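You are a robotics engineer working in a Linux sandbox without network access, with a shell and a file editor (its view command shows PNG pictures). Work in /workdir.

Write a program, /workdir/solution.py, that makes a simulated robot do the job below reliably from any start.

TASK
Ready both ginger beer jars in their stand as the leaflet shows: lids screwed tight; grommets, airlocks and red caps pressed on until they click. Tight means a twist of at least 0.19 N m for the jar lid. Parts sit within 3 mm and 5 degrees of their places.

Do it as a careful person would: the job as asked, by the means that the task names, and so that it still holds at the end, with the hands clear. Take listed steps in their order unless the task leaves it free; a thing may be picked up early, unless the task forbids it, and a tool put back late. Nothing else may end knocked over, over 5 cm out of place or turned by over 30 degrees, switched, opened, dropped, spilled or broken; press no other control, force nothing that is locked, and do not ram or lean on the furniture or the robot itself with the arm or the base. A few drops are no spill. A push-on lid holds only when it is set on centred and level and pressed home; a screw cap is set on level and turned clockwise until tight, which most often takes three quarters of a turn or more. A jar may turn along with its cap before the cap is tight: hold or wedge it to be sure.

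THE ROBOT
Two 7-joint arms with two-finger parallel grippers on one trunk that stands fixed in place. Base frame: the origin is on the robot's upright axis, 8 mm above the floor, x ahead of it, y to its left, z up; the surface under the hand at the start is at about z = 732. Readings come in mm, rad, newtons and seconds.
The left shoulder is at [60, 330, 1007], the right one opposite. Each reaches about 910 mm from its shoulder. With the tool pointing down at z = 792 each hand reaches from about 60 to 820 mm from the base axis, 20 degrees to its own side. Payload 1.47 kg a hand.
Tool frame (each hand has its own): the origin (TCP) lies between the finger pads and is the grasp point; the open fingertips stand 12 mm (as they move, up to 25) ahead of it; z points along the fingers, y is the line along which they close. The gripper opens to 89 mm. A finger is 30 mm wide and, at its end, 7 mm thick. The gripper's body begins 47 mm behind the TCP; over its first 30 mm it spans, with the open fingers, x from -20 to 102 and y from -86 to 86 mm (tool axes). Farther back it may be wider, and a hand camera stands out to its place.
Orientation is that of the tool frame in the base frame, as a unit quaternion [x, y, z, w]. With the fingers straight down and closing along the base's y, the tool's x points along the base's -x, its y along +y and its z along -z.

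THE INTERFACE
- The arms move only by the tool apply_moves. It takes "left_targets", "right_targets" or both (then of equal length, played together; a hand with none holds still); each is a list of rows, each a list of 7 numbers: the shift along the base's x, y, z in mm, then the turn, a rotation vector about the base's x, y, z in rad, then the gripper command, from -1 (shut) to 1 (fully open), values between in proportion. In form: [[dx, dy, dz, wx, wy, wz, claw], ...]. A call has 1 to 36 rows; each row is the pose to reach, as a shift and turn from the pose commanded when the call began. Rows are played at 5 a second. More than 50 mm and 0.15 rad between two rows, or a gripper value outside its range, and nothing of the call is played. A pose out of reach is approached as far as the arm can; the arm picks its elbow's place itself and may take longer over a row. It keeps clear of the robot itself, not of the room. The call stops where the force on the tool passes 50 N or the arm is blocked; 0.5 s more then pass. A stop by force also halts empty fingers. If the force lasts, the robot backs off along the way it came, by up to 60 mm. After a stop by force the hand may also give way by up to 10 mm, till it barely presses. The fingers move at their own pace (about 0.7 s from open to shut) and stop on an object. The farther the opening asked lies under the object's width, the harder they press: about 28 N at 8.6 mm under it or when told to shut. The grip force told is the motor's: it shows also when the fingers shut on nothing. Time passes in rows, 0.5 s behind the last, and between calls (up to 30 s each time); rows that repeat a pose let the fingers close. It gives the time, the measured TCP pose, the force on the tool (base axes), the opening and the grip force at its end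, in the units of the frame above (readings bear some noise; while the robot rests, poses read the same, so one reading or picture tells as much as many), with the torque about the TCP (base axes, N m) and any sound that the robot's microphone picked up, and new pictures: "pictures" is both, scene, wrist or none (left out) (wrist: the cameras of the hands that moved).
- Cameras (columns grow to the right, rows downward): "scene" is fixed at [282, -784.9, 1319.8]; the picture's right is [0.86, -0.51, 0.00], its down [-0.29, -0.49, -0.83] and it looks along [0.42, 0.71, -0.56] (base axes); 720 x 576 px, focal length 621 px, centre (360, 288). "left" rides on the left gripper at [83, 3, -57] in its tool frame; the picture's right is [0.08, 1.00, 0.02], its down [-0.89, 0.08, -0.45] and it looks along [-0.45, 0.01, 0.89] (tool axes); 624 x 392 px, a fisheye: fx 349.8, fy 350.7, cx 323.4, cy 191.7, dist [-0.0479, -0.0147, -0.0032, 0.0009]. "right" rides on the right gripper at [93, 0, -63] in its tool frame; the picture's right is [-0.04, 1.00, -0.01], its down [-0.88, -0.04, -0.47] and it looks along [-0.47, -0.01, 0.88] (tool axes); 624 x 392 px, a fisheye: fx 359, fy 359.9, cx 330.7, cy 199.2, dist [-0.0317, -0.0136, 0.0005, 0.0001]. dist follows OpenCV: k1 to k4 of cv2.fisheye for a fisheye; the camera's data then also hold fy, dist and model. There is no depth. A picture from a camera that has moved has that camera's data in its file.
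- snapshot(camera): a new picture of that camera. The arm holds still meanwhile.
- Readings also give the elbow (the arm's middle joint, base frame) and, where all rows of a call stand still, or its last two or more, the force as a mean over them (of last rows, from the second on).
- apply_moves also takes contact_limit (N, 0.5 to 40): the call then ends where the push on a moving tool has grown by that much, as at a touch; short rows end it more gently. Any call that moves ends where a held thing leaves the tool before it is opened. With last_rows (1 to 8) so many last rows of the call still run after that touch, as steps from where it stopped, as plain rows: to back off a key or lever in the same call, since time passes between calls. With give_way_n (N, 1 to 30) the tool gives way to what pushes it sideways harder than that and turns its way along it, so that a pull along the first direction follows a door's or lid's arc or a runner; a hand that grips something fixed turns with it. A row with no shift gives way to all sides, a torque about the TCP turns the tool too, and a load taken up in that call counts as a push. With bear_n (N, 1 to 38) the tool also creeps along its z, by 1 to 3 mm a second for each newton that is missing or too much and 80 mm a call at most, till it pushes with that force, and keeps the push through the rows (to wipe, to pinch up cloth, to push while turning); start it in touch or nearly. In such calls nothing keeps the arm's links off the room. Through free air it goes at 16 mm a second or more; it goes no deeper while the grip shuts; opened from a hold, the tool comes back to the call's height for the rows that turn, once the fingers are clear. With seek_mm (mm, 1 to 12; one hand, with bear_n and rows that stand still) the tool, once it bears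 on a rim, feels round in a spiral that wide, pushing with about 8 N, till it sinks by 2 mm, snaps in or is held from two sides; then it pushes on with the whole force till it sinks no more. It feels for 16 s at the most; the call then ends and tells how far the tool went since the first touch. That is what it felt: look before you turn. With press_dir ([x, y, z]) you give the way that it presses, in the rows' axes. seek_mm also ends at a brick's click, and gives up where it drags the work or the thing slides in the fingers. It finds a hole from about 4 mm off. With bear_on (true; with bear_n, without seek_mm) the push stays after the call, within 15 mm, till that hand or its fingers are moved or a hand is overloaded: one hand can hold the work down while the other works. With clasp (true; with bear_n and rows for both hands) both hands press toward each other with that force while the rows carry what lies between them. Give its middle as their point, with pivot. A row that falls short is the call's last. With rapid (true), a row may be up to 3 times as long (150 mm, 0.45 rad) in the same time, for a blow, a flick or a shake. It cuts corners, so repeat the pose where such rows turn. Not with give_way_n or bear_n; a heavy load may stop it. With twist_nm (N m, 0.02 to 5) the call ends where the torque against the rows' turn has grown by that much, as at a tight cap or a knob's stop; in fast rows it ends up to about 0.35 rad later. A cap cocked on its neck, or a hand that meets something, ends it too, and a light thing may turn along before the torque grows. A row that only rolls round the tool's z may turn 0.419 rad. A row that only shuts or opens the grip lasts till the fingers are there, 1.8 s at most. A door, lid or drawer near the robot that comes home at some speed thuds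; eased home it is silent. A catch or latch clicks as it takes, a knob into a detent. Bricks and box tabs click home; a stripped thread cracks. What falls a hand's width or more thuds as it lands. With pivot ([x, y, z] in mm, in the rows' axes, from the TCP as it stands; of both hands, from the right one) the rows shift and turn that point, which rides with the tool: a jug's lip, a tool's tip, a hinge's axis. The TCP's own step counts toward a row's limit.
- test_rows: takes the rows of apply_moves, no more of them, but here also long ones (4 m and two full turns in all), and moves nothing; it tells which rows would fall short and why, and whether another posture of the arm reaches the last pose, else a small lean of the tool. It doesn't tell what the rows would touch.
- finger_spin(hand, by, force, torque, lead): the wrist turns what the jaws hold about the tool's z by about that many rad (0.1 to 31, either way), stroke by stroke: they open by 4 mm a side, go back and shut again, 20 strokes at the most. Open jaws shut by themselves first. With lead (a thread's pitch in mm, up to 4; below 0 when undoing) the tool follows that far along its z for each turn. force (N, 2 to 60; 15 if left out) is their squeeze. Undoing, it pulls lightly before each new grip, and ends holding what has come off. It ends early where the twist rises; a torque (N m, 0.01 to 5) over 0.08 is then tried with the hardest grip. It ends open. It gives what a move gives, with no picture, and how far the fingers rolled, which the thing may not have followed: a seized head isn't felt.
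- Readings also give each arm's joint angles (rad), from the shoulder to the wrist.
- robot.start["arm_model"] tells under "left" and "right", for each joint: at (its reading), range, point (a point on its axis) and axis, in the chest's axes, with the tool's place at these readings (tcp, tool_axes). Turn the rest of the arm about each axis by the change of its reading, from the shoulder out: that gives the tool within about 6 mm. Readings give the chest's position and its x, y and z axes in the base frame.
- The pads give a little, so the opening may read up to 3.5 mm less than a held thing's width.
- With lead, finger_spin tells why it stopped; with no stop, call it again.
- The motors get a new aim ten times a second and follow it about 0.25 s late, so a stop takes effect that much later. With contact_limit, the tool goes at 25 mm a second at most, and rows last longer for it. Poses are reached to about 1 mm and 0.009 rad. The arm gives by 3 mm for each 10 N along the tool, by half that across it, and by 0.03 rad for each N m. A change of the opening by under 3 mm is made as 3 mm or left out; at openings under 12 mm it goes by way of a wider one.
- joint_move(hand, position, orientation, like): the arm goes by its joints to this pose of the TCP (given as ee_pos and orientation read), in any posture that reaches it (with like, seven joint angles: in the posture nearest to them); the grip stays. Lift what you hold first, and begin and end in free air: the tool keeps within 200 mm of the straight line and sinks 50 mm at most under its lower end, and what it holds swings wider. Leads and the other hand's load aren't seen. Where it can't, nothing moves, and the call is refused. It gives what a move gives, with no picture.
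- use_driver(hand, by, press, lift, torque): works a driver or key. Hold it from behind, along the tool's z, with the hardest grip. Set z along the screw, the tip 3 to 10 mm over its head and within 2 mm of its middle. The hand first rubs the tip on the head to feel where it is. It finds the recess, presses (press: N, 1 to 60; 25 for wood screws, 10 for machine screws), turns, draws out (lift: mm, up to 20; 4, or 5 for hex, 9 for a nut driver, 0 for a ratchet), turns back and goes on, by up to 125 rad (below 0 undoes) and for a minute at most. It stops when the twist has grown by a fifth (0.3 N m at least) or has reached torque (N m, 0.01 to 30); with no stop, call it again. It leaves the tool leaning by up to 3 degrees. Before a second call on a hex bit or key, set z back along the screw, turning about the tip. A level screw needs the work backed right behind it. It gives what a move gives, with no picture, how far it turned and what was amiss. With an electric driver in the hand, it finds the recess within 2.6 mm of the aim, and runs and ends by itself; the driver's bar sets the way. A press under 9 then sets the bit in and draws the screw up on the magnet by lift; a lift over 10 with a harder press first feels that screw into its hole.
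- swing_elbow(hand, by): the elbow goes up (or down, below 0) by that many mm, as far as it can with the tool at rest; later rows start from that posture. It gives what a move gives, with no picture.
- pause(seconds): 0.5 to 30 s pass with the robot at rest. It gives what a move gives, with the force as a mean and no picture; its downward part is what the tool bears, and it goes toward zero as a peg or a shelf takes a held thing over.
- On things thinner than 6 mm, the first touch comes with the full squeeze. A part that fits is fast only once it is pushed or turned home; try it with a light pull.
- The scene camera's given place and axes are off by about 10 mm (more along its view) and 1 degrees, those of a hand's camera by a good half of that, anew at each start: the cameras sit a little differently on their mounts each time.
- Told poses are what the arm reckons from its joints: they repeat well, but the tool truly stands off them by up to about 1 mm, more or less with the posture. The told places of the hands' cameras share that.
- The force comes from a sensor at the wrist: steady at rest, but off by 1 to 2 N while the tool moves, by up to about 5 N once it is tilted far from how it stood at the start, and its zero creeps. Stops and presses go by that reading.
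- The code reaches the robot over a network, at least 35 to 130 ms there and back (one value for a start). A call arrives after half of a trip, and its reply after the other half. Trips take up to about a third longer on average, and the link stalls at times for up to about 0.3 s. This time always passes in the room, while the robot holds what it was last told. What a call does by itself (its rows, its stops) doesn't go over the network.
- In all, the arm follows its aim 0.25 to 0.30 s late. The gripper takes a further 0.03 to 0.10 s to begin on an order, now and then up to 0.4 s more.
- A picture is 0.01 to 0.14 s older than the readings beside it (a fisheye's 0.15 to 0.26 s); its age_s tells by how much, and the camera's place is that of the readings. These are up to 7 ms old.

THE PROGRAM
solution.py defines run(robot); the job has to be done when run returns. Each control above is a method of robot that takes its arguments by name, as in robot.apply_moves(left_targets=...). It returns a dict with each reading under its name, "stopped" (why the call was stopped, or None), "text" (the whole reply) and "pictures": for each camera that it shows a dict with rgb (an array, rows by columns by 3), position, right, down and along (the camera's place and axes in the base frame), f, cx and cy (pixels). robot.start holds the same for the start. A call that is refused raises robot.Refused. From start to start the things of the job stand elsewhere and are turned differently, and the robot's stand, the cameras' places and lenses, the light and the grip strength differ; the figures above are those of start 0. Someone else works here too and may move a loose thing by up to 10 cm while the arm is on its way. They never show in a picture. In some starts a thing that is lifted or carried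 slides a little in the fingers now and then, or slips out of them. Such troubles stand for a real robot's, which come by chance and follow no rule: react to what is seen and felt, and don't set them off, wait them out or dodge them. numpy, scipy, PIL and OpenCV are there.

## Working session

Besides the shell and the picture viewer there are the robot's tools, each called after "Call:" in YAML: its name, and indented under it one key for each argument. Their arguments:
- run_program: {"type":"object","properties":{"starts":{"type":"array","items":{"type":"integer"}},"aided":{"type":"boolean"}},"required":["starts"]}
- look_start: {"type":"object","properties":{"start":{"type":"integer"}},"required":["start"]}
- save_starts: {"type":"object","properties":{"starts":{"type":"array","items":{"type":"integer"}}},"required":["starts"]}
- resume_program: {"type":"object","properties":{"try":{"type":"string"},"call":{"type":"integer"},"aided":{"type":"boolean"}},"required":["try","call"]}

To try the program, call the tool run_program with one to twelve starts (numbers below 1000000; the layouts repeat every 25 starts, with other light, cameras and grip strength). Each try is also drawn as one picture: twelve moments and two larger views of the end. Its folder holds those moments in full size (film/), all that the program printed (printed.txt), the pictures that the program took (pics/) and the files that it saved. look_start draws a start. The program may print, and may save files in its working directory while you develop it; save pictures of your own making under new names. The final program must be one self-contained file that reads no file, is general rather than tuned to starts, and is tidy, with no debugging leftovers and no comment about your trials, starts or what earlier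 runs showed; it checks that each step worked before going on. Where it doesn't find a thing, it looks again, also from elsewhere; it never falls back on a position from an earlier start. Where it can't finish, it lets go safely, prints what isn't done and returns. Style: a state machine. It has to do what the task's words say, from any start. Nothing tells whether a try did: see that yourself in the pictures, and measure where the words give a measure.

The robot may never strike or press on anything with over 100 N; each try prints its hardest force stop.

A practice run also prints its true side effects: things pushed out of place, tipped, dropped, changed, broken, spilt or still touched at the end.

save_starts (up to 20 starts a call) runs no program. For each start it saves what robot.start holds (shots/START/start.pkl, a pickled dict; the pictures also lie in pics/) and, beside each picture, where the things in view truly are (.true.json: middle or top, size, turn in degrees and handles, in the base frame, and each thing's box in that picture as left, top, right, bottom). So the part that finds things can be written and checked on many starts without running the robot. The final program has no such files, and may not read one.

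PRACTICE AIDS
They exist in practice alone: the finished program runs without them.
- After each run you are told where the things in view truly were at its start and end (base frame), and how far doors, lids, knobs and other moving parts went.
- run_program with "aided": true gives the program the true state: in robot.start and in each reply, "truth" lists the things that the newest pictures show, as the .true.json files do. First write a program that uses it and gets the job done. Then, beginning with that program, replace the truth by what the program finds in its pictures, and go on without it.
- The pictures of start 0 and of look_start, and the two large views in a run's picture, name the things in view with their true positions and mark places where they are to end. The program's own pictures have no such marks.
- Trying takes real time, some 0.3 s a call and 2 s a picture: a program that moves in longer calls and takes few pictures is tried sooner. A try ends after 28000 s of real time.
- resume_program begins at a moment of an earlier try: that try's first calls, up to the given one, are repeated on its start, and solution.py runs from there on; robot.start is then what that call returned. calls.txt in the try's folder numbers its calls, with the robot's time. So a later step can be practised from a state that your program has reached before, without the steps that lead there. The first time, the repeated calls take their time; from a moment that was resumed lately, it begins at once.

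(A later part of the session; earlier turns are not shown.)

```bash
cd /workdir && ls && wc -l src/*.py && cat build.sh && cat xsab.py
```

```text
a1.py
a10.py
a2.py
a3.py
a4.py
a5.py
a6.py
a7.py
a8.py
a9.py
b1.py
b2.py
b3.py
b4.py
b5.py
b6.py
b7.py
b8.py
b9.py
base0.py
build.sh
cal.pkl
cal2.pkl
cam0.py
e1.py
ed.py
eng.py
final.py
fk.py
g1.py
g2.py
g3.py
g4.py
lay.py
lay2.py
mont.py
off.py
old
pics
reach.py
reach2.py
rep.py
runs
seg.sh
shots
solution.py
src
start0
t1.py
t10.py
t11.py
t12.py
t13.py
t14.py
t15.py
t2.py
t3.py
t4.py
t5.py
t6.py
t7.py
t8.py
t9.py
tr.py
v
vc.py
vi.py
vw.py
xdrop.py
xsab.py
   78 src/dev.py
  583 src/p1_vision.py
  208 src/p2_arm.py
  757 src/p3_job.py
   16 src/x.py
   20 src/x_common.py
 1662 total
#!/bin/bash
cd /workdir; cat src/p1_vision.py src/p2_arm.py src/p3_job.py > final.py
if [ "$1" = final ]; then cp final.py solution.py; else cat final.py src/dev.py $1 > solution.py; fi
python -c "import solution" && wc -l final.py

SAB = {}
_find = Job.find
def sab_find(self):
    r = _find(self); key = (self.arm.name, self.part.name); st = self.station; part = self.part
    if r is not State.GRASP or key in SAB: return r
    rng = SAB.setdefault('rng', np.random.default_rng(int(abs(st.seat[0]) * 100))); SAB[key] = 1
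    if rng.random() > dict(jar=.2, weight=.4, lid=.3, grommet=.7, airlock=.6, float=.6, cap=.4)[part.name]: return r
    log('NOTE sabotage', *key)
    if part in (LID, CAP, WEIGHT, GROMMET):
        for k in range(3 if part is not WEIGHT and rng.random() < .7 else 1):
            b = st.loose[part]; b = b.moved(ZERO, math.pi * b.axes[:, 1], (10.3 if part is GROMMET else 5 if part is WEIGHT else part.height / 2) * UP)
            if b.lean < .3: break
            st.loose[part] = b; keep = SKINS[part.name]
            if k == 0 and part in (WEIGHT, GROMMET): SKINS[part.name] = SOLIDS[part.name][0].points
            try: self.turn_up()
            finally: SKINS[part.name] = keep
            r = self.look_round()
            if r is not State.TURN_UP: break
        log('NOTE sabotaged'); return r
    if self.grasp() is not State.LIFT: return State.FIND
    self.lift(); spot, lean = self.work_place(); f = self.arm.facing(spot)
    p = Pose.putting(self.held.foot, spot + (35 if part is JAR else 25) * UP, f + self.arm.side * rng.uniform(-2.2, .2), -.55)
    if not self.arm.reaches(p.raised(1000)): p = Pose.putting(self.held.foot, spot + (35 if part is JAR else 25) * UP, lean - .3 * self.arm.side, 1.1)
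    self.wheel_to(p); self.lower_to(p, 0); self.arm.open_to(WIDE_OPEN); log('NOTE sabotaged')
    return State.LOOK_ROUND
Job.find = sab_find
```

```bash
cd /workdir && cat src/p3_job.py | head -420
```

```text
# ---------------------------------------------------------------- the parts

class State(Enum):
    SURVEY = auto()
    CHOOSE = auto()
    FIND = auto()
    LOOK_ROUND = auto()
    TURN_UP = auto()
    GRASP = auto()
    LIFT = auto()
    CARRY = auto()
    SET = auto()
    PUT_BACK = auto()
    CHECK = auto()
    SCREW = auto()
    PRESS = auto()
    TICK_OFF = auto()
    GIVE_UP = auto()
    FINISH = auto()


@dataclass(frozen=True)
class Part:
    """A part's measures. `rim`, `set_at` and `home` are heights of its foot over the pocket's floor."""
    name: str
    radius: float
    height: float
    grip_width: float
    grip_from: float    # how near to its foot the fingers reach
    waist: float        # where it is held when it has fallen over
    rim: float          # where it begins to enter its seat
    set_at: float       # where it is let go
    home: float
    fastening: State

    @property
    def steady(self):
        """The lean from which it comes to stand by itself."""
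        return 0.85 if self.radius > 0.85 * self.height else 0.03

    @property
    def skin(self):
        return SKINS[self.name]


JAR = Part("jar", 39, 110, 48, 95, 68, 24, 0, 0, State.TICK_OFF)
WEIGHT = Part("weight", 19.5, 22, 14, 14, 6, 110, 89, 82, State.TICK_OFF)
LID = Part("lid", 28.5, 16, 56.5, 2, 8, 110, 102.4, 97.2, State.SCREW)
GROMMET = Part("grommet", 12, 14.6, 24, 7, 9.5, 113.2, 108.6, 108, State.PRESS)
AIRLOCK = Part("airlock", 16, 68, 32, 47, 52, 122.3, 109.8, 108.3, State.PRESS)
FLOAT = Part("float", 10, 30, 20, 21, 17, 176.3, 157, 142, State.TICK_OFF)
CAP = Part("cap", 19, 12.6, 38, 2, 6.3, 176.3, 168.2, 167, State.PRESS)
PARTS = (JAR, WEIGHT, LID, GROMMET, AIRLOCK, FLOAT, CAP)    # in the leaflet's order

POCKET_FLOOR = 3.5      # over the boards
BOARD_THICKNESS = 10.0
GRIP_MARGIN = 12.0      # by how much the jaws open beyond a part's width
TIGHT = 0.30            # N m, well over the 0.19 that is asked for
STROKE = 1.0            # of the wrist, in turning a lid
LEAST_LID_TURN = 2.5    # a lid that binds sooner sits askew
HARDEST_PUSH = 41.0     # N
BACKWARD = -0.58        # how far the fingers can lean back, with the camera just above the board
FLAT = 1.12             # how far they can lean forward
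MOST_VISITS = 10        # to one state for one part

# Where a part feels for its seat, as distance and bearing from where the seat was seen.
TAPS = [(0.0, 0.0)] + [(1.3, k * math.pi / 3) for k in (0, 3, 1, 4, 2, 5)]
WIDE_TAPS = TAPS + [(2.5, k * math.pi / 5) for k in (0, 5, 1, 6, 9, 4, 2, 7, 8, 3)]


def heel(width):
    """The fingers' lowest corner, in the tool frame."""
    return np.array([-15.0, 0.0, fingertip(width)])


def gripping(point, width, yaw, tilt):
    """The pose for taking an upright round part whose axis goes up from `point`."""
    lead = np.clip(3.0 / math.tan(tilt), 3.0 + width / 10, 13.0)
    return Pose.putting(heel(width), point - lead * heading(yaw), yaw, tilt)


def pinching(part, body, floor, yaw, tilt):
    """The pose for taking a fallen part by its waist, clear of the floor, and its width between the jaws."""
    waist, across = body.point(part.waist * UP), heading(yaw - math.pi / 2)
    sides = (body.point(part.skin) - waist) @ across
    depth = np.clip(0.35 * part.radius, 4.5, 13)
    room = waist[2] - floor - 2 - depth * math.cos(tilt)
    inset = np.clip(room / max(abs(math.sin(tilt)), 0.1), 3, 15)
    local = ((inset - 15) * np.sign(tilt), -(sides.max() + sides.min()) / 2, fingertip(np.ptp(sides)) - depth)
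    lift = max(0, inset * abs(math.sin(tilt)) - room)
    return Pose.putting(local, waist + lift * UP, yaw, tilt), np.ptp(sides)


def upright_tilt(held):
    """The tilt of the tool at which a part, given in the tool frame, stands upright."""
    return math.atan2(held.axes[0, 2], -held.axes[2, 2])


@cache
def hand_points(width, opening):
    """Points on the hand, in the tool frame, as its jaws close from `opening` to `width`."""
    tip, inner, outer = fingertip(width), width / 2, opening / 2
    slabs = [(-15, 15, inner, outer + 7, tip), (-15, 15, inner, outer + 14, tip - 10),
             (-15, 15, inner, outer + 14, -5), (-15, 15, inner, outer + 32, -18),
             (-20, 20, 0, outer + 42, -45), (20, 105, 0, 45, -47), (-45, 115, 0, 62, -77)]
    slabs += [(-50, 50, 0, 55, z) for z in range(-115, -270, -38)]
    return np.array([(x, side * y, z) for back, front, near, far, z in slabs for side in (1, -1)
                     for x in np.linspace(back, front, 6) for y in np.linspace(near, far, 4)])


def clearance(points, obstacles):
    """The least distance from the points to upright cylinders, given as rows of x, y, top, radius."""
    offset = points[:, None] - obstacles[None, :, :3]
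    return np.maximum(np.hypot(offset[..., 0], offset[..., 1]) - obstacles[:, 3], offset[..., 2]).min()


# ---------------------------------------------------------------- one side of the bench

class Station:
    """One arm with what it knows of its board, of the stand and of its own jar."""

    def __init__(self, robot, name):
        self.arm = Arm(robot, name)
        self.level, self.scale = 750.0, 0.97    # the boards' height and the parts' size, till measured
        self.board = None   # the middle of its parts
        self.pocket = None
        self.loose = {}     # part: where it was last seen
        self.placed = []
        self.pegs = []
        self.holders = []   # where the peg and the socket of the board may be, as obstacles

    def body(self, name, foot):
        return Body(EDGES[name], foot, LEVEL, self.scale)

    @property
    def seat(self):
        """The middle of the pocket's floor."""
        return self.pocket.foot

    def over_seat(self, height):
        return self.seat + self.scale * height * UP

    def obstacles(self, but=None):
        """What stands on this side, as rows of x, y, top and radius."""
        rows = [(*(body.foot + self.scale * part.height * UP), self.scale * part.radius)
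                for part, body in self.loose.items() if part is not but]
        rows += [(*self.over_seat(part.home + part.height), self.scale * part.radius) for part in self.placed]
        rows += [(*(peg.foot + 11 * UP), 4.0) for peg in self.pegs]
        return rows + ([(*self.over_seat(JAR.rim), 58.0)] if self.pocket else [])

    def known_things(self):
        """Points on each thing whose place is known."""
        yield from (body.point(part.skin) for part, body in self.loose.items())
        yield from (self.pocket.point(part.skin + part.home * UP) for part in self.placed)
        if self.pocket:
            yield self.pocket.point([(x, y, z) for x in (-44, 44) for y in (-44, 44) for z in (-13, JAR.rim)])

    def view(self, point, height, opening=WIDE_OPEN, **how):
        self.arm.opening = opening
        self.arm.move(self.arm.viewing(at_height(point, self.level + height), **how), rest=2)
        return self.arm.look()

    def survey(self, shift):
        """Find the stand and the parts, and calibrate the camera on them; `shift` moves all viewpoints."""
        arm = self.arm
        arm.camera.reset()
        ahead_of_robot = np.array([690.0, 0.0, 0.0]) + shift
        overview = self.view(ahead_of_robot + (-60, 70 * arm.side, 0), 400, turn=0.35 * arm.side, tilt=0.65)
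        if not self.search_stand(overview, ahead_of_robot, 250):
            return False
        beside_stand = at_height(self.seat, self.level) + (0, 200 * arm.side, 0)
        pictures = [self.view(beside_stand + shift - (0, 30 * arm.side, 0), 400)]
        matches = {part: search(self.body(part.name, beside_stand), pictures, 240, 2.5, band=2.5)
                   for part in (LID, CAP, FLOAT, WEIGHT, GROMMET)}
        found = {part: body for part, (body, score) in matches.items() if score > 0.65}
        if len(found) < 3:
            return False
        self.board = np.mean([body.foot for body in found.values()], axis=0)
        centre, facing = self.board + shift / 2, arm.facing(self.board)
        ahead, aside = heading(facing), heading(facing - arm.side * math.pi / 2)
        pictures += [self.view(centre + 55 * ahead - 30 * aside, 270, 30, tilt=0.25),
                     self.view(centre, 280, 60, turn=-0.7 * arm.side),
                     self.view(centre + 70 * ahead + 50 * aside, 260, 45),
                     self.view(centre - 20 * ahead + 70 * aside, 245, 75, tilt=0.3)]
        found, share = calibrate(arm.camera, pictures, found)
        if share < 0.6:
            return False
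        fitted = next(iter(found.values()))
        self.level, self.scale, self.loose = fitted.foot[2], 1.005 * fitted.scale, found
        for part in set(PARTS) - set(found):
            self.locate(part, self.body(part.name, at_height(self.board, self.level)), pictures, 220)
        self.board = np.mean([body.foot for body in self.loose.values()], axis=0)
        self.holders = [(*(self.loose[part].foot + 13 * UP), 32.0) for part in (GROMMET, AIRLOCK) if part in self.loose]
        return self.search_stand(overview, self.seat, 130)

    def search_stand(self, picture, centre, reach, empty_pockets=2):
        """Find the stand's empty pockets, and note the one on this side."""
        picture, pockets = copy(picture), []
        picture.clear = picture.clear.copy()
        guess = self.body("pocket", at_height(centre, self.level + POCKET_FLOOR))
        for _ in range(empty_pockets):
            guess, score = search(guess, [picture], reach, 3, np.arange(0, math.pi / 2, 0.1), 3, 3)
            if score < 0.58:
                return False
            pockets.append(refine(guess, [picture], (3, 3, 0, 0, 0, 0.05))[0])
            picture.cover(guess.point(1.1 * guess.edges[1].high))
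            reach = 120
        self.pocket = max(pockets, key=lambda pocket: pocket.foot[1] * self.arm.side)
        return True

    def locate(self, part, guess, pictures, reach=0):
        """Search the pictures for a part within `reach` of the guess, and note its place."""
        body, _ = search(guess, pictures, reach, 2.0, band=1.6)
        body, score = search(body, pictures, 6, 1.0)
        if score < (0.5 if part in (JAR, AIRLOCK) else 0.65):
            return False
        body, _ = refine(body, pictures)
        if part is JAR:
            quarter_turn = np.radians(np.arange(0, 90, 1.5))
            body, _ = search(replace(body, edges=JAR_BODY), pictures, 0, yaws=quarter_turn, band=0.6, thin=1)
            body, _ = refine(replace(body, edges=EDGES["jar"] + JAR_BODY), pictures, (1, 1, 0, 0, 0, 0.05), (3, 2, 2))
        self.loose[part] = replace(body, edges=guess.edges)
        return True

    def sight_seat(self, picture, reach):
        """Find the pocket, or the topmost wide part in it, within `reach` of its last place."""
        if self.placed:
            mark = LID if LID in self.placed else JAR
            guess, yaws = self.body(mark.name, self.over_seat(mark.home)), (0.0,)
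            if mark is not self.placed[-1]:
                guess.edges = guess.edges[:1]
        else:
            guess, yaws = self.pocket, np.arange(-0.1, 0.11, 0.02)
        body, score = search(guess, [picture], reach, 1.0, yaws)
        if score < 0.58:
            return False
        body, _ = refine(body, [picture], (5, 5, 0, 0, 0, 0 if self.placed else 0.05))
        self.pocket = replace(self.pocket, foot=at_height(body.foot, self.seat[2])) if self.placed else body
        return True


# ---------------------------------------------------------------- the job

class Job:
    """The state machine: each state's method does its step and returns the next state."""

    def __init__(self, robot):
        self.stations = [Station(robot, "left"), Station(robot, "right")]
        self.station = self.stations[-1]
        self.given_up = []
        self.visits = Counter()
        self.part = None
        self.overhead = None    # the picture in which the part was found
        self.grip = None        # the pose in which it was taken
        self.barred_yaws = []   # of grips that something was in the way of
        self.held = None        # its pose in the tool frame
        self.lid_turn = 0.0     # how far the lid has been turned since it was set on

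    def run(self):
        state = State.SURVEY
        while state:
            self.visits[state] += 1
            if self.visits[state] > MOST_VISITS:
                state = State.GIVE_UP
            try:
                state = getattr(self, state.name.lower())()
            except Slipped:
                print(f"the {self.part.name} slipped out of the {self.arm.name} hand")
                state = State.CHECK if state is State.SET else State.LOOK_ROUND

    # ------------------------------------------------------------ helpers

    @property
    def arm(self):
        return self.station.arm

    @property
    def other(self):
        return self.stations[self.station is self.stations[0]]

    @property
    def width(self):
        return self.station.scale * self.part.grip_width

    def obstacles(self):
        return np.array(self.station.obstacles(but=self.part) + self.other.obstacles())

    def safe_level(self):
        """The height at which the empty hand is above all that stands on the bench."""
        return max([self.station.level + JAR.height] + [top for _, _, top, _ in self.obstacles()]) + 45

    def aloft(self, pose):
        return self.arm.leaning_out(pose.raised(self.safe_level()))

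    def travel(self, goal, opening):
        arm = self.arm
        risen = self.aloft(arm.pose)
        if risen.point[2] > arm.pose.point[2] + 1:
            arm.move(risen)
        arm.opening = opening
        arm.move(self.aloft(goal), rest=2)

    def wheeling_level(self):
        return self.safe_level() + self.part.waist + 10

    def wheel_to(self, goal):
        """Go to above the goal, turning the hand while it hangs straight over the board."""
        arm, board, level = self.arm, self.station.board, self.wheeling_level()
        hub = at_height(arm.shoulder + min(span(board - arm.shoulder), 600) * heading(arm.facing(board)), level)
        return arm.move(arm.pose.raised(level), Pose(hub, arm.pose.yaw, 0.0), Pose(hub, goal.yaw, 0.0),
                        goal.raised(level), step=20)

    def lower_to(self, goal, beyond):
        """Go down to the goal and so far beyond it. Returns why the hand stopped short, or None."""
        return (self.arm.move(goal.shifted(60 * UP), step=15, rest=2, contact_limit=6)
                or self.arm.move(goal.shifted(8 * UP), step=4, rest=2, contact_limit=4)
                or self.arm.move(goal.shifted(-beyond * UP), step=1.2, rest=1, contact_limit=3))

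    def park(self):
        """Take the hand out of the other's way. True if it got there."""
        self.arm.move(self.aloft(self.arm.pose))
        return self.arm.rest()

    def look(self):
        """A picture without the other side's jar and its twin of the part."""
        picture, other = self.arm.look(), self.other
        if other.placed:
            corners = [(x, y, z) for x in (-31, 31) for y in (-31, 31) for z in (JAR.rim, JAR.height)]
            picture.cover(other.pocket.point(corners))
        if self.part in other.loose:
            picture.cover(other.loose[self.part].point(self.part.skin))
        return picture

    def look_for_stray(self, eye, turn=0.0):
        """A picture without all that is known, taken from no farther out than the board reaches."""
        beyond = max(0, (eye - self.station.board)[1] * self.arm.side - 100)
        self.travel(self.arm.viewing(eye - (0, beyond * self.arm.side, 0), turn), 15)
        picture = self.arm.look()
        for station in self.stations:
            for points in station.known_things():
                picture.cover(points)
        return picture

    def carry_level(self):
        """The height at which the held part's foot clears all on its way."""
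        station = self.station
        tops = [station.level + part.height for part in PARTS[len(station.placed) + 1:]]
        return max(tops + [station.over_seat(self.part.rim)[2]]) + 15

    def seat_yaw(self, yaw, part_yaw):
        """The tool's yaw at the seat, if it has `yaw` while the part has `part_yaw`."""
        facing = self.arm.facing(self.station.seat)
        if self.part is not JAR:
            return facing
        return facing + wrapped(yaw + self.station.pocket.yaw - part_yaw - facing, math.pi / 2)

    def plan_grip(self):
        """The steepest grip that keeps clear of other things and reaches both part and seat."""
        arm, station, part = self.arm, self.station, self.part
        body, obstacles = station.loose[part], self.obstacles()
        hand = hand_points(self.width, self.width + GRIP_MARGIN)
        lift = (self.carry_level() - body.foot[2]) * UP

        def cost(grip):
            yaw = self.seat_yaw(grip.yaw, body.yaw)
            over = Pose.putting(grip.local(body.foot), station.over_seat(part.rim + 25), yaw, grip.tilt)
            short = sum(not arm.reaches(pose) for pose in (grip, grip.shifted(lift), over))
            turn = max(abs(grip.yaw - arm.facing(body.foot)), abs(yaw - arm.facing(station.seat)))
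            crowding = max(0, 5 - clearance(grip.world(hand), obstacles))
            return 5 * short + self.barred(grip) + grip.tilt + 0.25 * turn + 0.12 * crowding

        return min((gripping(body.point(part.grip_from * UP), self.width, arm.facing(body.foot) + turn, tilt)
                    for turn in np.arange(-1.2, 1.21, 0.1) for tilt in np.arange(0.2, 0.81, 0.04)), key=cost)

    def hardship(self, pose, width, obstacles):
        """How ill a pose suits the arm, and how near the hand comes to other things there."""
        arm, hand = self.arm, pose.world(hand_points(width, width + GRIP_MARGIN))
        turn = abs(pose.yaw - arm.facing(pose.point))
        unfit = turn > 2.7 or not (arm.at_ease(pose) and arm.reaches(pose.raised(self.wheeling_level())))
        return 5 * unfit + 0.05 * turn + 0.3 * max(0, 4 - clearance(hand, obstacles))

    def work_place(self):
        """A spot on the board with room to turn the part up, and the bearing in which the fingers lean there."""
        arm, station = self.arm, self.station
        obstacles = np.array([*self.obstacles(), *station.holders])

        def cost(place):
            spot, yaw = place
            poses = [Pose.putting((0, 0, 20), spot + 14 * UP, *way)
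                     for way in ((yaw, FLAT), (yaw - arm.side * math.pi, BACKWARD))]
            room = min(clearance(spot[None] - 100 * UP, obstacles), 60)
            askew = abs(yaw - arm.outward(spot))
            return sum(self.hardship(pose, self.width + 10, obstacles) for pose in poses) - 0.04 * room + 0.3 * askew

        spots = [spot for spot in grid(station.board, 80, 20).reshape(-1, 3) if span(spot - station.board) < 85]
        return min(((spot, arm.outward(spot) + turn) for spot in spots for turn in np.linspace(-0.6, 0.6, 7)), key=cost)

    def pinches(self, obstacles):
        """The ways to take a fallen part, each as its cost, pose and width."""
        station, part = self.station, self.part
        body = station.loose[part]
        on_table = body.point(part.skin)[:, 2].min() < station.level - BOARD_THICKNESS / 2
        floor, facing = station.level - BOARD_THICKNESS * on_table, self.arm.facing(body.foot)
        lies = math.sin(body.lean) > 0.19
        yaws = bearing(body.axes[:, 2 if lies else 1]) + np.radians(range(0, 360, 90 if lies or part is JAR else 30))
        for yaw, tilt in product(yaws, (BACKWARD, -0.52, -0.2, 0.0, 0.2, 0.45, 0.7, 1.05, FLAT)):
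            grip, width = pinching(part, body, floor, facing + wrapped(yaw - facing), tilt)
            if width + GRIP_MARGIN < WIDE_OPEN and not 0.2 < abs(grip.axes[:, 1] @ body.axes[:, 2]) < 0.95:
                yield self.hardship(grip, width, obstacles) + self.barred(grip) + 0.2 * abs(tilt), grip, width

    def releases(self, grip, width, spot, leaning, obstacles):
        """The ways to set the part down on the spot, each as its cost, with the work that is left, and pose."""
        part, level = self.part, self.station.level
        held = self.station.loose[part].into(grip.point, grip.axes)
        points = np.concatenate([held.point(part.skin), [heel(width), heel(width) * (-1, 1, 1)]])
        tilts = {grip.tilt}
        if abs(held.axes[1, 2]) < 0.5:
            tilts.update(np.clip(upright_tilt(held) + np.radians([-90, 0, 90]), BACKWARD, FLAT))
```

```bash
cd /workdir && sed -n 420,760p src/p3_job.py
```

```text
            tilts.update(np.clip(upright_tilt(held) + np.radians([-90, 0, 90]), BACKWARD, FLAT))
        for tilt, turn in product(tilts, np.arange(-4, 2) * math.pi / 4):
            release = Pose.putting(held.point(part.waist * UP), spot, leaning + self.arm.side * turn, tilt)
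            release = release.shifted((level - release.world(points)[:, 2].min()) * UP)
            body = held.out_of(release.point, release.axes)
            if body.lean < part.steady:
                left = body.lean
            elif tilt == grip.tilt or abs(body.lean - math.pi / 2) < 0.03:
                left = 2 + body.axes[:, 2] @ heading(leaning) + 2 * (body.lean > 2.5)
            else:
                continue
            fall = body.point(part.skin)[:, 2].min() - level
            yield self.hardship(release, width, obstacles) + left + 0.03 * fall, release

    def plan_turn(self):
        """The cost, grip, width and pose for setting down that bring a fallen part nearest to standing.

        The fingers can pitch a part by a quarter turn if its top points the way that they
        come from. Where they can't come from there, the part is first laid to suit them.
        """
        place, obstacles = self.work_place(), self.obstacles()
        return min(((taking + leaving, grip, width, release) for taking, grip, width in self.pinches(obstacles)
                    for leaving, release in self.releases(grip, width, *place, obstacles)), key=first)

    def barred(self, grip):
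        return 2 * sum(max(0, 0.7 - abs(grip.yaw - bar)) for bar in self.barred_yaws)

    def close_on(self, width):
        """Close the fingers. True if they hold something of that width, else they open again."""
        arm = self.arm
        arm.open_to(width - 6 if self.part is GROMMET else 0)
        if abs(arm.width - width) < 7 and arm.squeezing:
            return True
        arm.open_to(width + GRIP_MARGIN)
        return False

    def sight_held(self, picture):
        """How far ahead of its reckoned place the held part shows, and the share of its edges that fit."""
        body = self.held.out_of(picture.tcp, picture.tool)
        fitted, share = refine(body, [picture], reaches=(7, 4, 2))
        return (fitted.foot - body.foot) @ heading(self.arm.pose.yaw), share

    def follow_slide(self, picture):
        """If the part has slid in the fingers, fit its pose in them anew."""
        part, plane = self.part, turned(self.arm.pose.yaw * UP)
        body, top = self.held.out_of(picture.tcp, picture.tool), part.height * UP
        ahead, share = self.sight_held(picture)
        if abs(ahead) > 1.1 or share < 0.4:
            feet = grid(body.foot, 8, 1.0, plane[:, 0], UP).reshape(-1, 3)
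            scores = likeness(body, feet, [picture], band=0.8) - 0.02 * np.linalg.norm(feet - body.foot, axis=1)
            pitch = 0.1 if part in (JAR, AIRLOCK) else 0.01
            slid, share = refine(replace(body, foot=feet[scores.argmax()]), [picture], (2, 0.5, 2, 0, pitch, 0),
                                 (6, 4, 3, 2), top, plane)
            body = slid if share > 0.5 else body
        if part is JAR:
            body, _ = search(replace(body, edges=JAR_BODY), [picture], 0, yaws=np.radians(np.arange(-9, 10)),
                             band=0.8, thin=1)
            body, _ = refine(replace(body, edges=EDGES["jar"] + JAR_BODY), [picture], (1, 1, 1, 0.02, 0.02, 0.05),
                             (4, 3, 2, 2), top, plane)
        self.held = replace(body.into(picture.tcp, picture.tool), edges=self.held.edges)

    def holding_at(self, foot, yaw=None):
        """The tool's pose that has the held part upright with its foot at `foot`."""
        tilt = upright_tilt(self.held)
        if yaw is None:
            yaw = self.seat_yaw(0.0, self.held.out_of(ZERO, Pose(ZERO, 0.0, tilt).axes).yaw)
        return Pose.putting(self.held.foot, foot, yaw, tilt)

    def let_go(self):
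        self.arm.move(self.arm.measured)
        self.arm.open_to(self.width + (4 if self.part is WEIGHT else 10))

    def lid_grip(self, turn):
        arm, station = self.arm, self.station
        point = at_height(station.loose[LID].foot, station.over_seat(LID.home + 3)[2])
        return arm.first_in_reach([gripping(point, self.width, arm.facing(point) + turn, tilt)
                                   for tilt in np.arange(0.12, 0.81, 0.04)])

    def turn_lid(self, sense):
        """One stroke, clockwise if `sense` is 1, with a light push. True if the lid stands a twist of TIGHT."""
        arm, centre, grip = self.arm, self.station.loose[LID].foot, self.lid_grip(sense * STROKE / 2)
        push = -3 * UP - heading(arm.facing(centre))
        if arm.move(grip, step=8, turn=0.14):
            return False
        free, angle, twist = arm.twist(centre), 0.0, 0.0
        arm.open_to(0)
        while angle < STROKE and twist < TIGHT and abs(arm.width - self.width) < 5:
            angle += 0.25 if twist < 0.09 else 0.05
            if arm.move(grip.swung(centre, -sense * angle).shifted(push), turn=0.09):
                break
            twist = arm.twist(centre) - free
        self.lid_turn += sense * angle
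        arm.move(grip.swung(centre, -sense * angle))
        arm.open_to(self.width + GRIP_MARGIN)
        return twist >= TIGHT

    # ------------------------------------------------------------ states

    def survey(self):
        """Let each hand in turn look over its side, from other places if need be."""
        for station in self.stations:
            station.arm.unfold()
            station.arm.rest()
        for station in self.stations:
            if not any(station.survey(np.array(shift)) for shift in ((0, 0, 0), (-70, 50, 0), (50, -60, 0))):
                self.given_up.append(station)
            station.arm.rest()
        return State.CHOOSE

    def choose(self):
        """Take the leaflet's next step; each step is done on both jars before the next."""
        busy = [station for station in self.stations if station not in self.given_up and CAP not in station.placed]
        if not busy:
            return State.FINISH
        station = min(busy, key=lambda one: (len(one.placed), one is not self.station))
        if station is not self.station and not self.park():
            return State.FINISH
        self.station, self.part = station, PARTS[len(station.placed)]
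        self.visits, self.barred_yaws = Counter(), []
        return State.FIND

    def find(self):
        """Look down on the part's last place, and on what stands near it."""
        station, part = self.station, self.part
        if part not in station.loose:
            return State.LOOK_ROUND
        self.travel(self.arm.viewing(station.loose[part].foot + (part.height + 130) * UP), WIDE_OPEN)
        self.overhead = picture = self.look()
        if not station.locate(part, station.loose[part], [picture]):
            return State.LOOK_ROUND
        if part is GROMMET and not station.pegs:
            picture.cover(station.loose[part].point(part.skin))
            peg, score = search(station.body("peg", station.loose[part].foot), [picture], 36, 0.7, band=1.0, thin=1)
            station.pegs += [peg] if score > 0.5 else []
        return State.GRASP

    def look_round(self):
        """Look for a part that has been moved or has fallen, first near the hand, then farther off."""
        arm, station, part = self.arm, self.station, self.part
        station.loose.pop(part, None)
        stray = Tumbled(part.name, station.scale, (station.level, station.level - BOARD_THICKNESS))
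        spots = [arm.pose.point, station.board, station.seat]
        spots += [(station.board + station.seat) / 2 + (ahead, 0, 0) for ahead in (-120, 120)]
        if not 0.1 < arm.pose.tilt < 0.9 or abs(arm.pose.yaw - arm.facing(arm.pose.point)) > 1.3:
            self.wheel_to(arm.viewing(at_height(spots[0], station.level + 330)))
        for spot in spots:
            far = self.look_for_stray(at_height(spot, station.level + 330))
            for promise, hint in stray.hints(far, far.eye, 210)[:2]:
                if promise < 0.45:
                    break
                plane = (1 + part.height / 250) * turned(arm.facing(hint) * UP)
                near = [self.look_for_stray(hint + plane @ (ahead, aside, 125), turn * arm.side)
                        for ahead, aside, turn in ((-100, 0, 1.3), (20, 95, 0), (20, -95, 0))]
                score, body = stray.pose(near, hint)
                if score < 0.65:
                    continue
                stands = body.lean < 0.1 and abs(stray.afloat(body)) < 2.5
                station.loose[part] = station.body(part.name, body.foot - stray.afloat(body) * UP) if stands else body
                return State.FIND if stands else State.TURN_UP
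        return State.GIVE_UP

    def turn_up(self):
        """Take a fallen part, bring it a step nearer to standing, and set it down on the board."""
        arm = self.arm
        cost, grip, width, release = self.plan_turn()
        if cost > 12:
            return State.GIVE_UP
        arm.opening = width + GRIP_MARGIN
        if self.wheel_to(grip) or self.lower_to(grip, 0) or not self.close_on(width):
            self.barred_yaws.append(grip.yaw)
            return State.LOOK_ROUND
        arm.load_width, self.barred_yaws = arm.width, []
        self.wheel_to(release)
        self.lower_to(release, 8)
        arm.move(arm.measured)
        arm.open_to(width + GRIP_MARGIN)
        return State.LOOK_ROUND

    def grasp(self):
        """Hover over the part, aim by a last look, go down and close the fingers on it."""
        arm, station, part = self.arm, self.station, self.part
        seen, grip = station.loose[part], self.plan_grip()
        hover = grip.shifted((part.height - part.grip_from + 22) * UP)
        self.travel(hover, self.width + GRIP_MARGIN)
        if arm.move(hover, step=20, rest=2, contact_limit=5):
            return self.bar(grip)
        pictures = [arm.look()]
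        if not station.locate(part, seen, pictures):
            return State.FIND
        if part is JAR:
            station.locate(part, seen, pictures + [self.overhead])
        shift = station.loose[part].foot - seen.foot
        self.grip = grip.shifted(shift)
        if arm.move(hover.shifted(shift), self.grip, step=4, rest=1, contact_limit=4) or not self.close_on(self.width):
            return self.bar(grip)
        return State.LIFT

    def bar(self, grip):
        self.barred_yaws.append(grip.yaw)
        return State.FIND

    def lift(self):
        """See how the part sits in the fingers, and lift it."""
        arm, body = self.arm, self.station.loose[self.part]
        picture = arm.look()
        self.held = body.into(picture.tcp, picture.tool)
        self.held.foot[1] = 0
        pushed, share = self.sight_held(picture)
        if abs(pushed) > 0.9 and share > 0.5:
            self.held.foot += pushed * heading(arm.pose.yaw) @ picture.tool
        if span(body.foot - self.station.seat) < 10 and self.part.fastening is not State.TICK_OFF:
            # A part that is taken off its seat again may be fast after all: a light pull tells.
            if arm.move(self.grip.shifted(6 * UP), step=0.5, contact_limit=2.5):
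                arm.move(self.grip)
                self.let_go()
                return State.SCREW if self.part is LID else State.TICK_OFF
        arm.load_width = arm.width
        arm.move(self.grip.shifted((self.carry_level() - body.foot[2]) * UP), step=20)
        return State.CARRY

    def carry(self):
        """Bring the part to just short of its seat, where one picture shows both."""
        arm, station = self.arm, self.station
        over = self.holding_at(at_height(station.seat, self.carry_level()))
        arm.move(arm.pose.raised(over.point[2]), over.shifted(-50 * heading(over.yaw)), step=25, rest=2)
        picture = self.look()
        self.follow_slide(picture)
        if station.sight_seat(picture, 8):
            return State.SET
        arm.move(arm.pose.shifted(140 * UP - 30 * heading(over.yaw)), step=25, rest=2)
        if station.placed:
            station.sight_seat(self.look(), 50)
        else:
            station.search_stand(self.look(), station.seat, 150, 1 if self.other.placed else 2)
        return State.CARRY

    def set(self):
        """Lower the part into its seat; if it meets the rim, tap round till it goes in."""
        arm, station, part = self.arm, self.station, self.part
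        goal = self.holding_at(station.over_seat(part.set_at))
        falls_home = part in (WEIGHT, FLOAT)
        beyond, short = (0, 5) if falls_home else (7, 0.45 * (part.rim - part.set_at))
        first_try = self.visits[State.SET] % 2
        arm.heard, self.lid_turn = "", 0.0
        arm.move(goal.raised(arm.pose.point[2]), self.holding_at(station.over_seat(part.rim + 6)), step=15, rest=2)
        for distance, angle in TAPS if first_try else WIDE_TAPS:
            aim = goal.shifted(distance * heading(goal.yaw + angle))
            if distance:
                arm.move(arm.pose.shifted(3 * UP), aim.raised(arm.pose.point[2] + 3), rest=1)
            arm.move(aim.shifted(-beyond * UP), step=1.5, contact_limit=6)
            if arm.measured.point[2] < goal.point[2] + short:
                self.let_go()
                return State.CHECK
        return State.CARRY if first_try else State.PUT_BACK

    def put_back(self):
        """Stand the held part where it was taken from."""
        arm = self.arm
        goal = self.holding_at(self.station.loose[self.part].foot, self.grip.yaw)
        level = self.holding_at(at_height(goal.point, self.carry_level())).point[2]
        arm.move(arm.pose.raised(level), goal.raised(level), goal.shifted(15 * UP), step=20)
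        arm.move(goal.shifted(-5 * UP), step=1.5, contact_limit=3)
        self.let_go()
        return State.FIND

    def check(self):
        """See that the part sits centred on its seat, from a second and third place if need be."""
        arm, station, part = self.arm, self.station, self.part
        guess = station.body(part.name, station.over_seat(part.set_at if part is LID else part.home))
        arm.move(arm.pose.shifted((part.height - part.grip_from + 15) * UP), step=8)
        arm.opening = WIDE_OPEN
        for rise, back in ((15, 30), (20, 25), (40, -35)):
            arm.move(arm.pose.shifted(rise * UP - back * heading(arm.pose.yaw)), step=15, rest=2)
            pictures = [arm.look()]
            body, score = search(guess, pictures, 8, 1.0)
            if score > 0.5 and span(body.foot - guess.foot) < 5:
                station.loose[part] = refine(body, pictures)[0]
                return part.fastening
        return State.LOOK_ROUND

    def screw(self):
        """Turn the lid clockwise, stroke by stroke, till it is tight; undo one that binds too soon."""
        arm = self.arm
        arm.opening = self.width + GRIP_MARGIN
        arm.move(arm.leaning_out(self.lid_grip(0.0).shifted(30 * UP)))
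        if not any(self.turn_lid(1) for _ in range(20)):
            return State.FIND
        if self.lid_turn > LEAST_LID_TURN:
            return State.TICK_OFF
        for _ in range(math.ceil(self.lid_turn / STROKE) + 1):
            self.turn_lid(-1)
        return State.FIND

    def press(self):
        """Push the part straight down with both fingertips, harder and harder, till it clicks."""
        arm, station, part = self.arm, self.station, self.part
        if "snap" in arm.heard:
            return State.TICK_OFF
        top = at_height(station.loose[part].foot, station.over_seat(part.set_at + part.height)[2])
        arm.opening = station.scale * (20 if part is GROMMET else 31) - 7
        touch = arm.first_in_reach([Pose.putting(heel(arm.opening), top, arm.facing(top), tilt)
                                    for tilt in np.arange(0.16, 0.81, 0.04)])
        arm.move(touch.raised(arm.pose.point[2]), touch.shifted(8 * UP), step=15, rest=3)
        free = arm.force
        arm.move(touch.shifted(-6 * UP), step=1.5, contact_limit=3)
        # Under load the arm gives outward: lean against that, and steer back what is left.
        start, lean = arm.measured.point, -0.3 * heading(touch.yaw)
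        for _ in range(20):
            force = arm.force - free
            if "snap" in arm.heard or force[2] > HARDEST_PUSH or start[2] - arm.measured.point[2] > 6:
                break
            drift = at_height(start - arm.measured.point + 0.4 * force, 0)
            arm.move(arm.pose.shifted(2.5 * (lean - UP) + 0.7 * drift))
        arm.move(replace(touch, point=start), touch.shifted(15 * UP), step=6)
        return State.TICK_OFF if "snap" in arm.heard else State.FIND

    def tick_off(self):
        self.station.placed.append(self.part)
        del self.station.loose[self.part]
        return State.CHOOSE

    def give_up(self):
        """Leave this jar as it is, with nothing in the hand, and go on with the other."""
        if self.arm.load_width:
            self.arm.load_width = None
            self.put_back()
        self.given_up.append(self.station)
        return State.CHOOSE

    def finish(self):
        self.park()
        for station in self.stations:
            missing = ", ".join(part.name for part in PARTS if part not in station.placed)
            print(f"{station.arm.name} jar: " + (f"not done: {missing}" if missing else "ready"))


def run(robot):
    Job(robot).run()
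```

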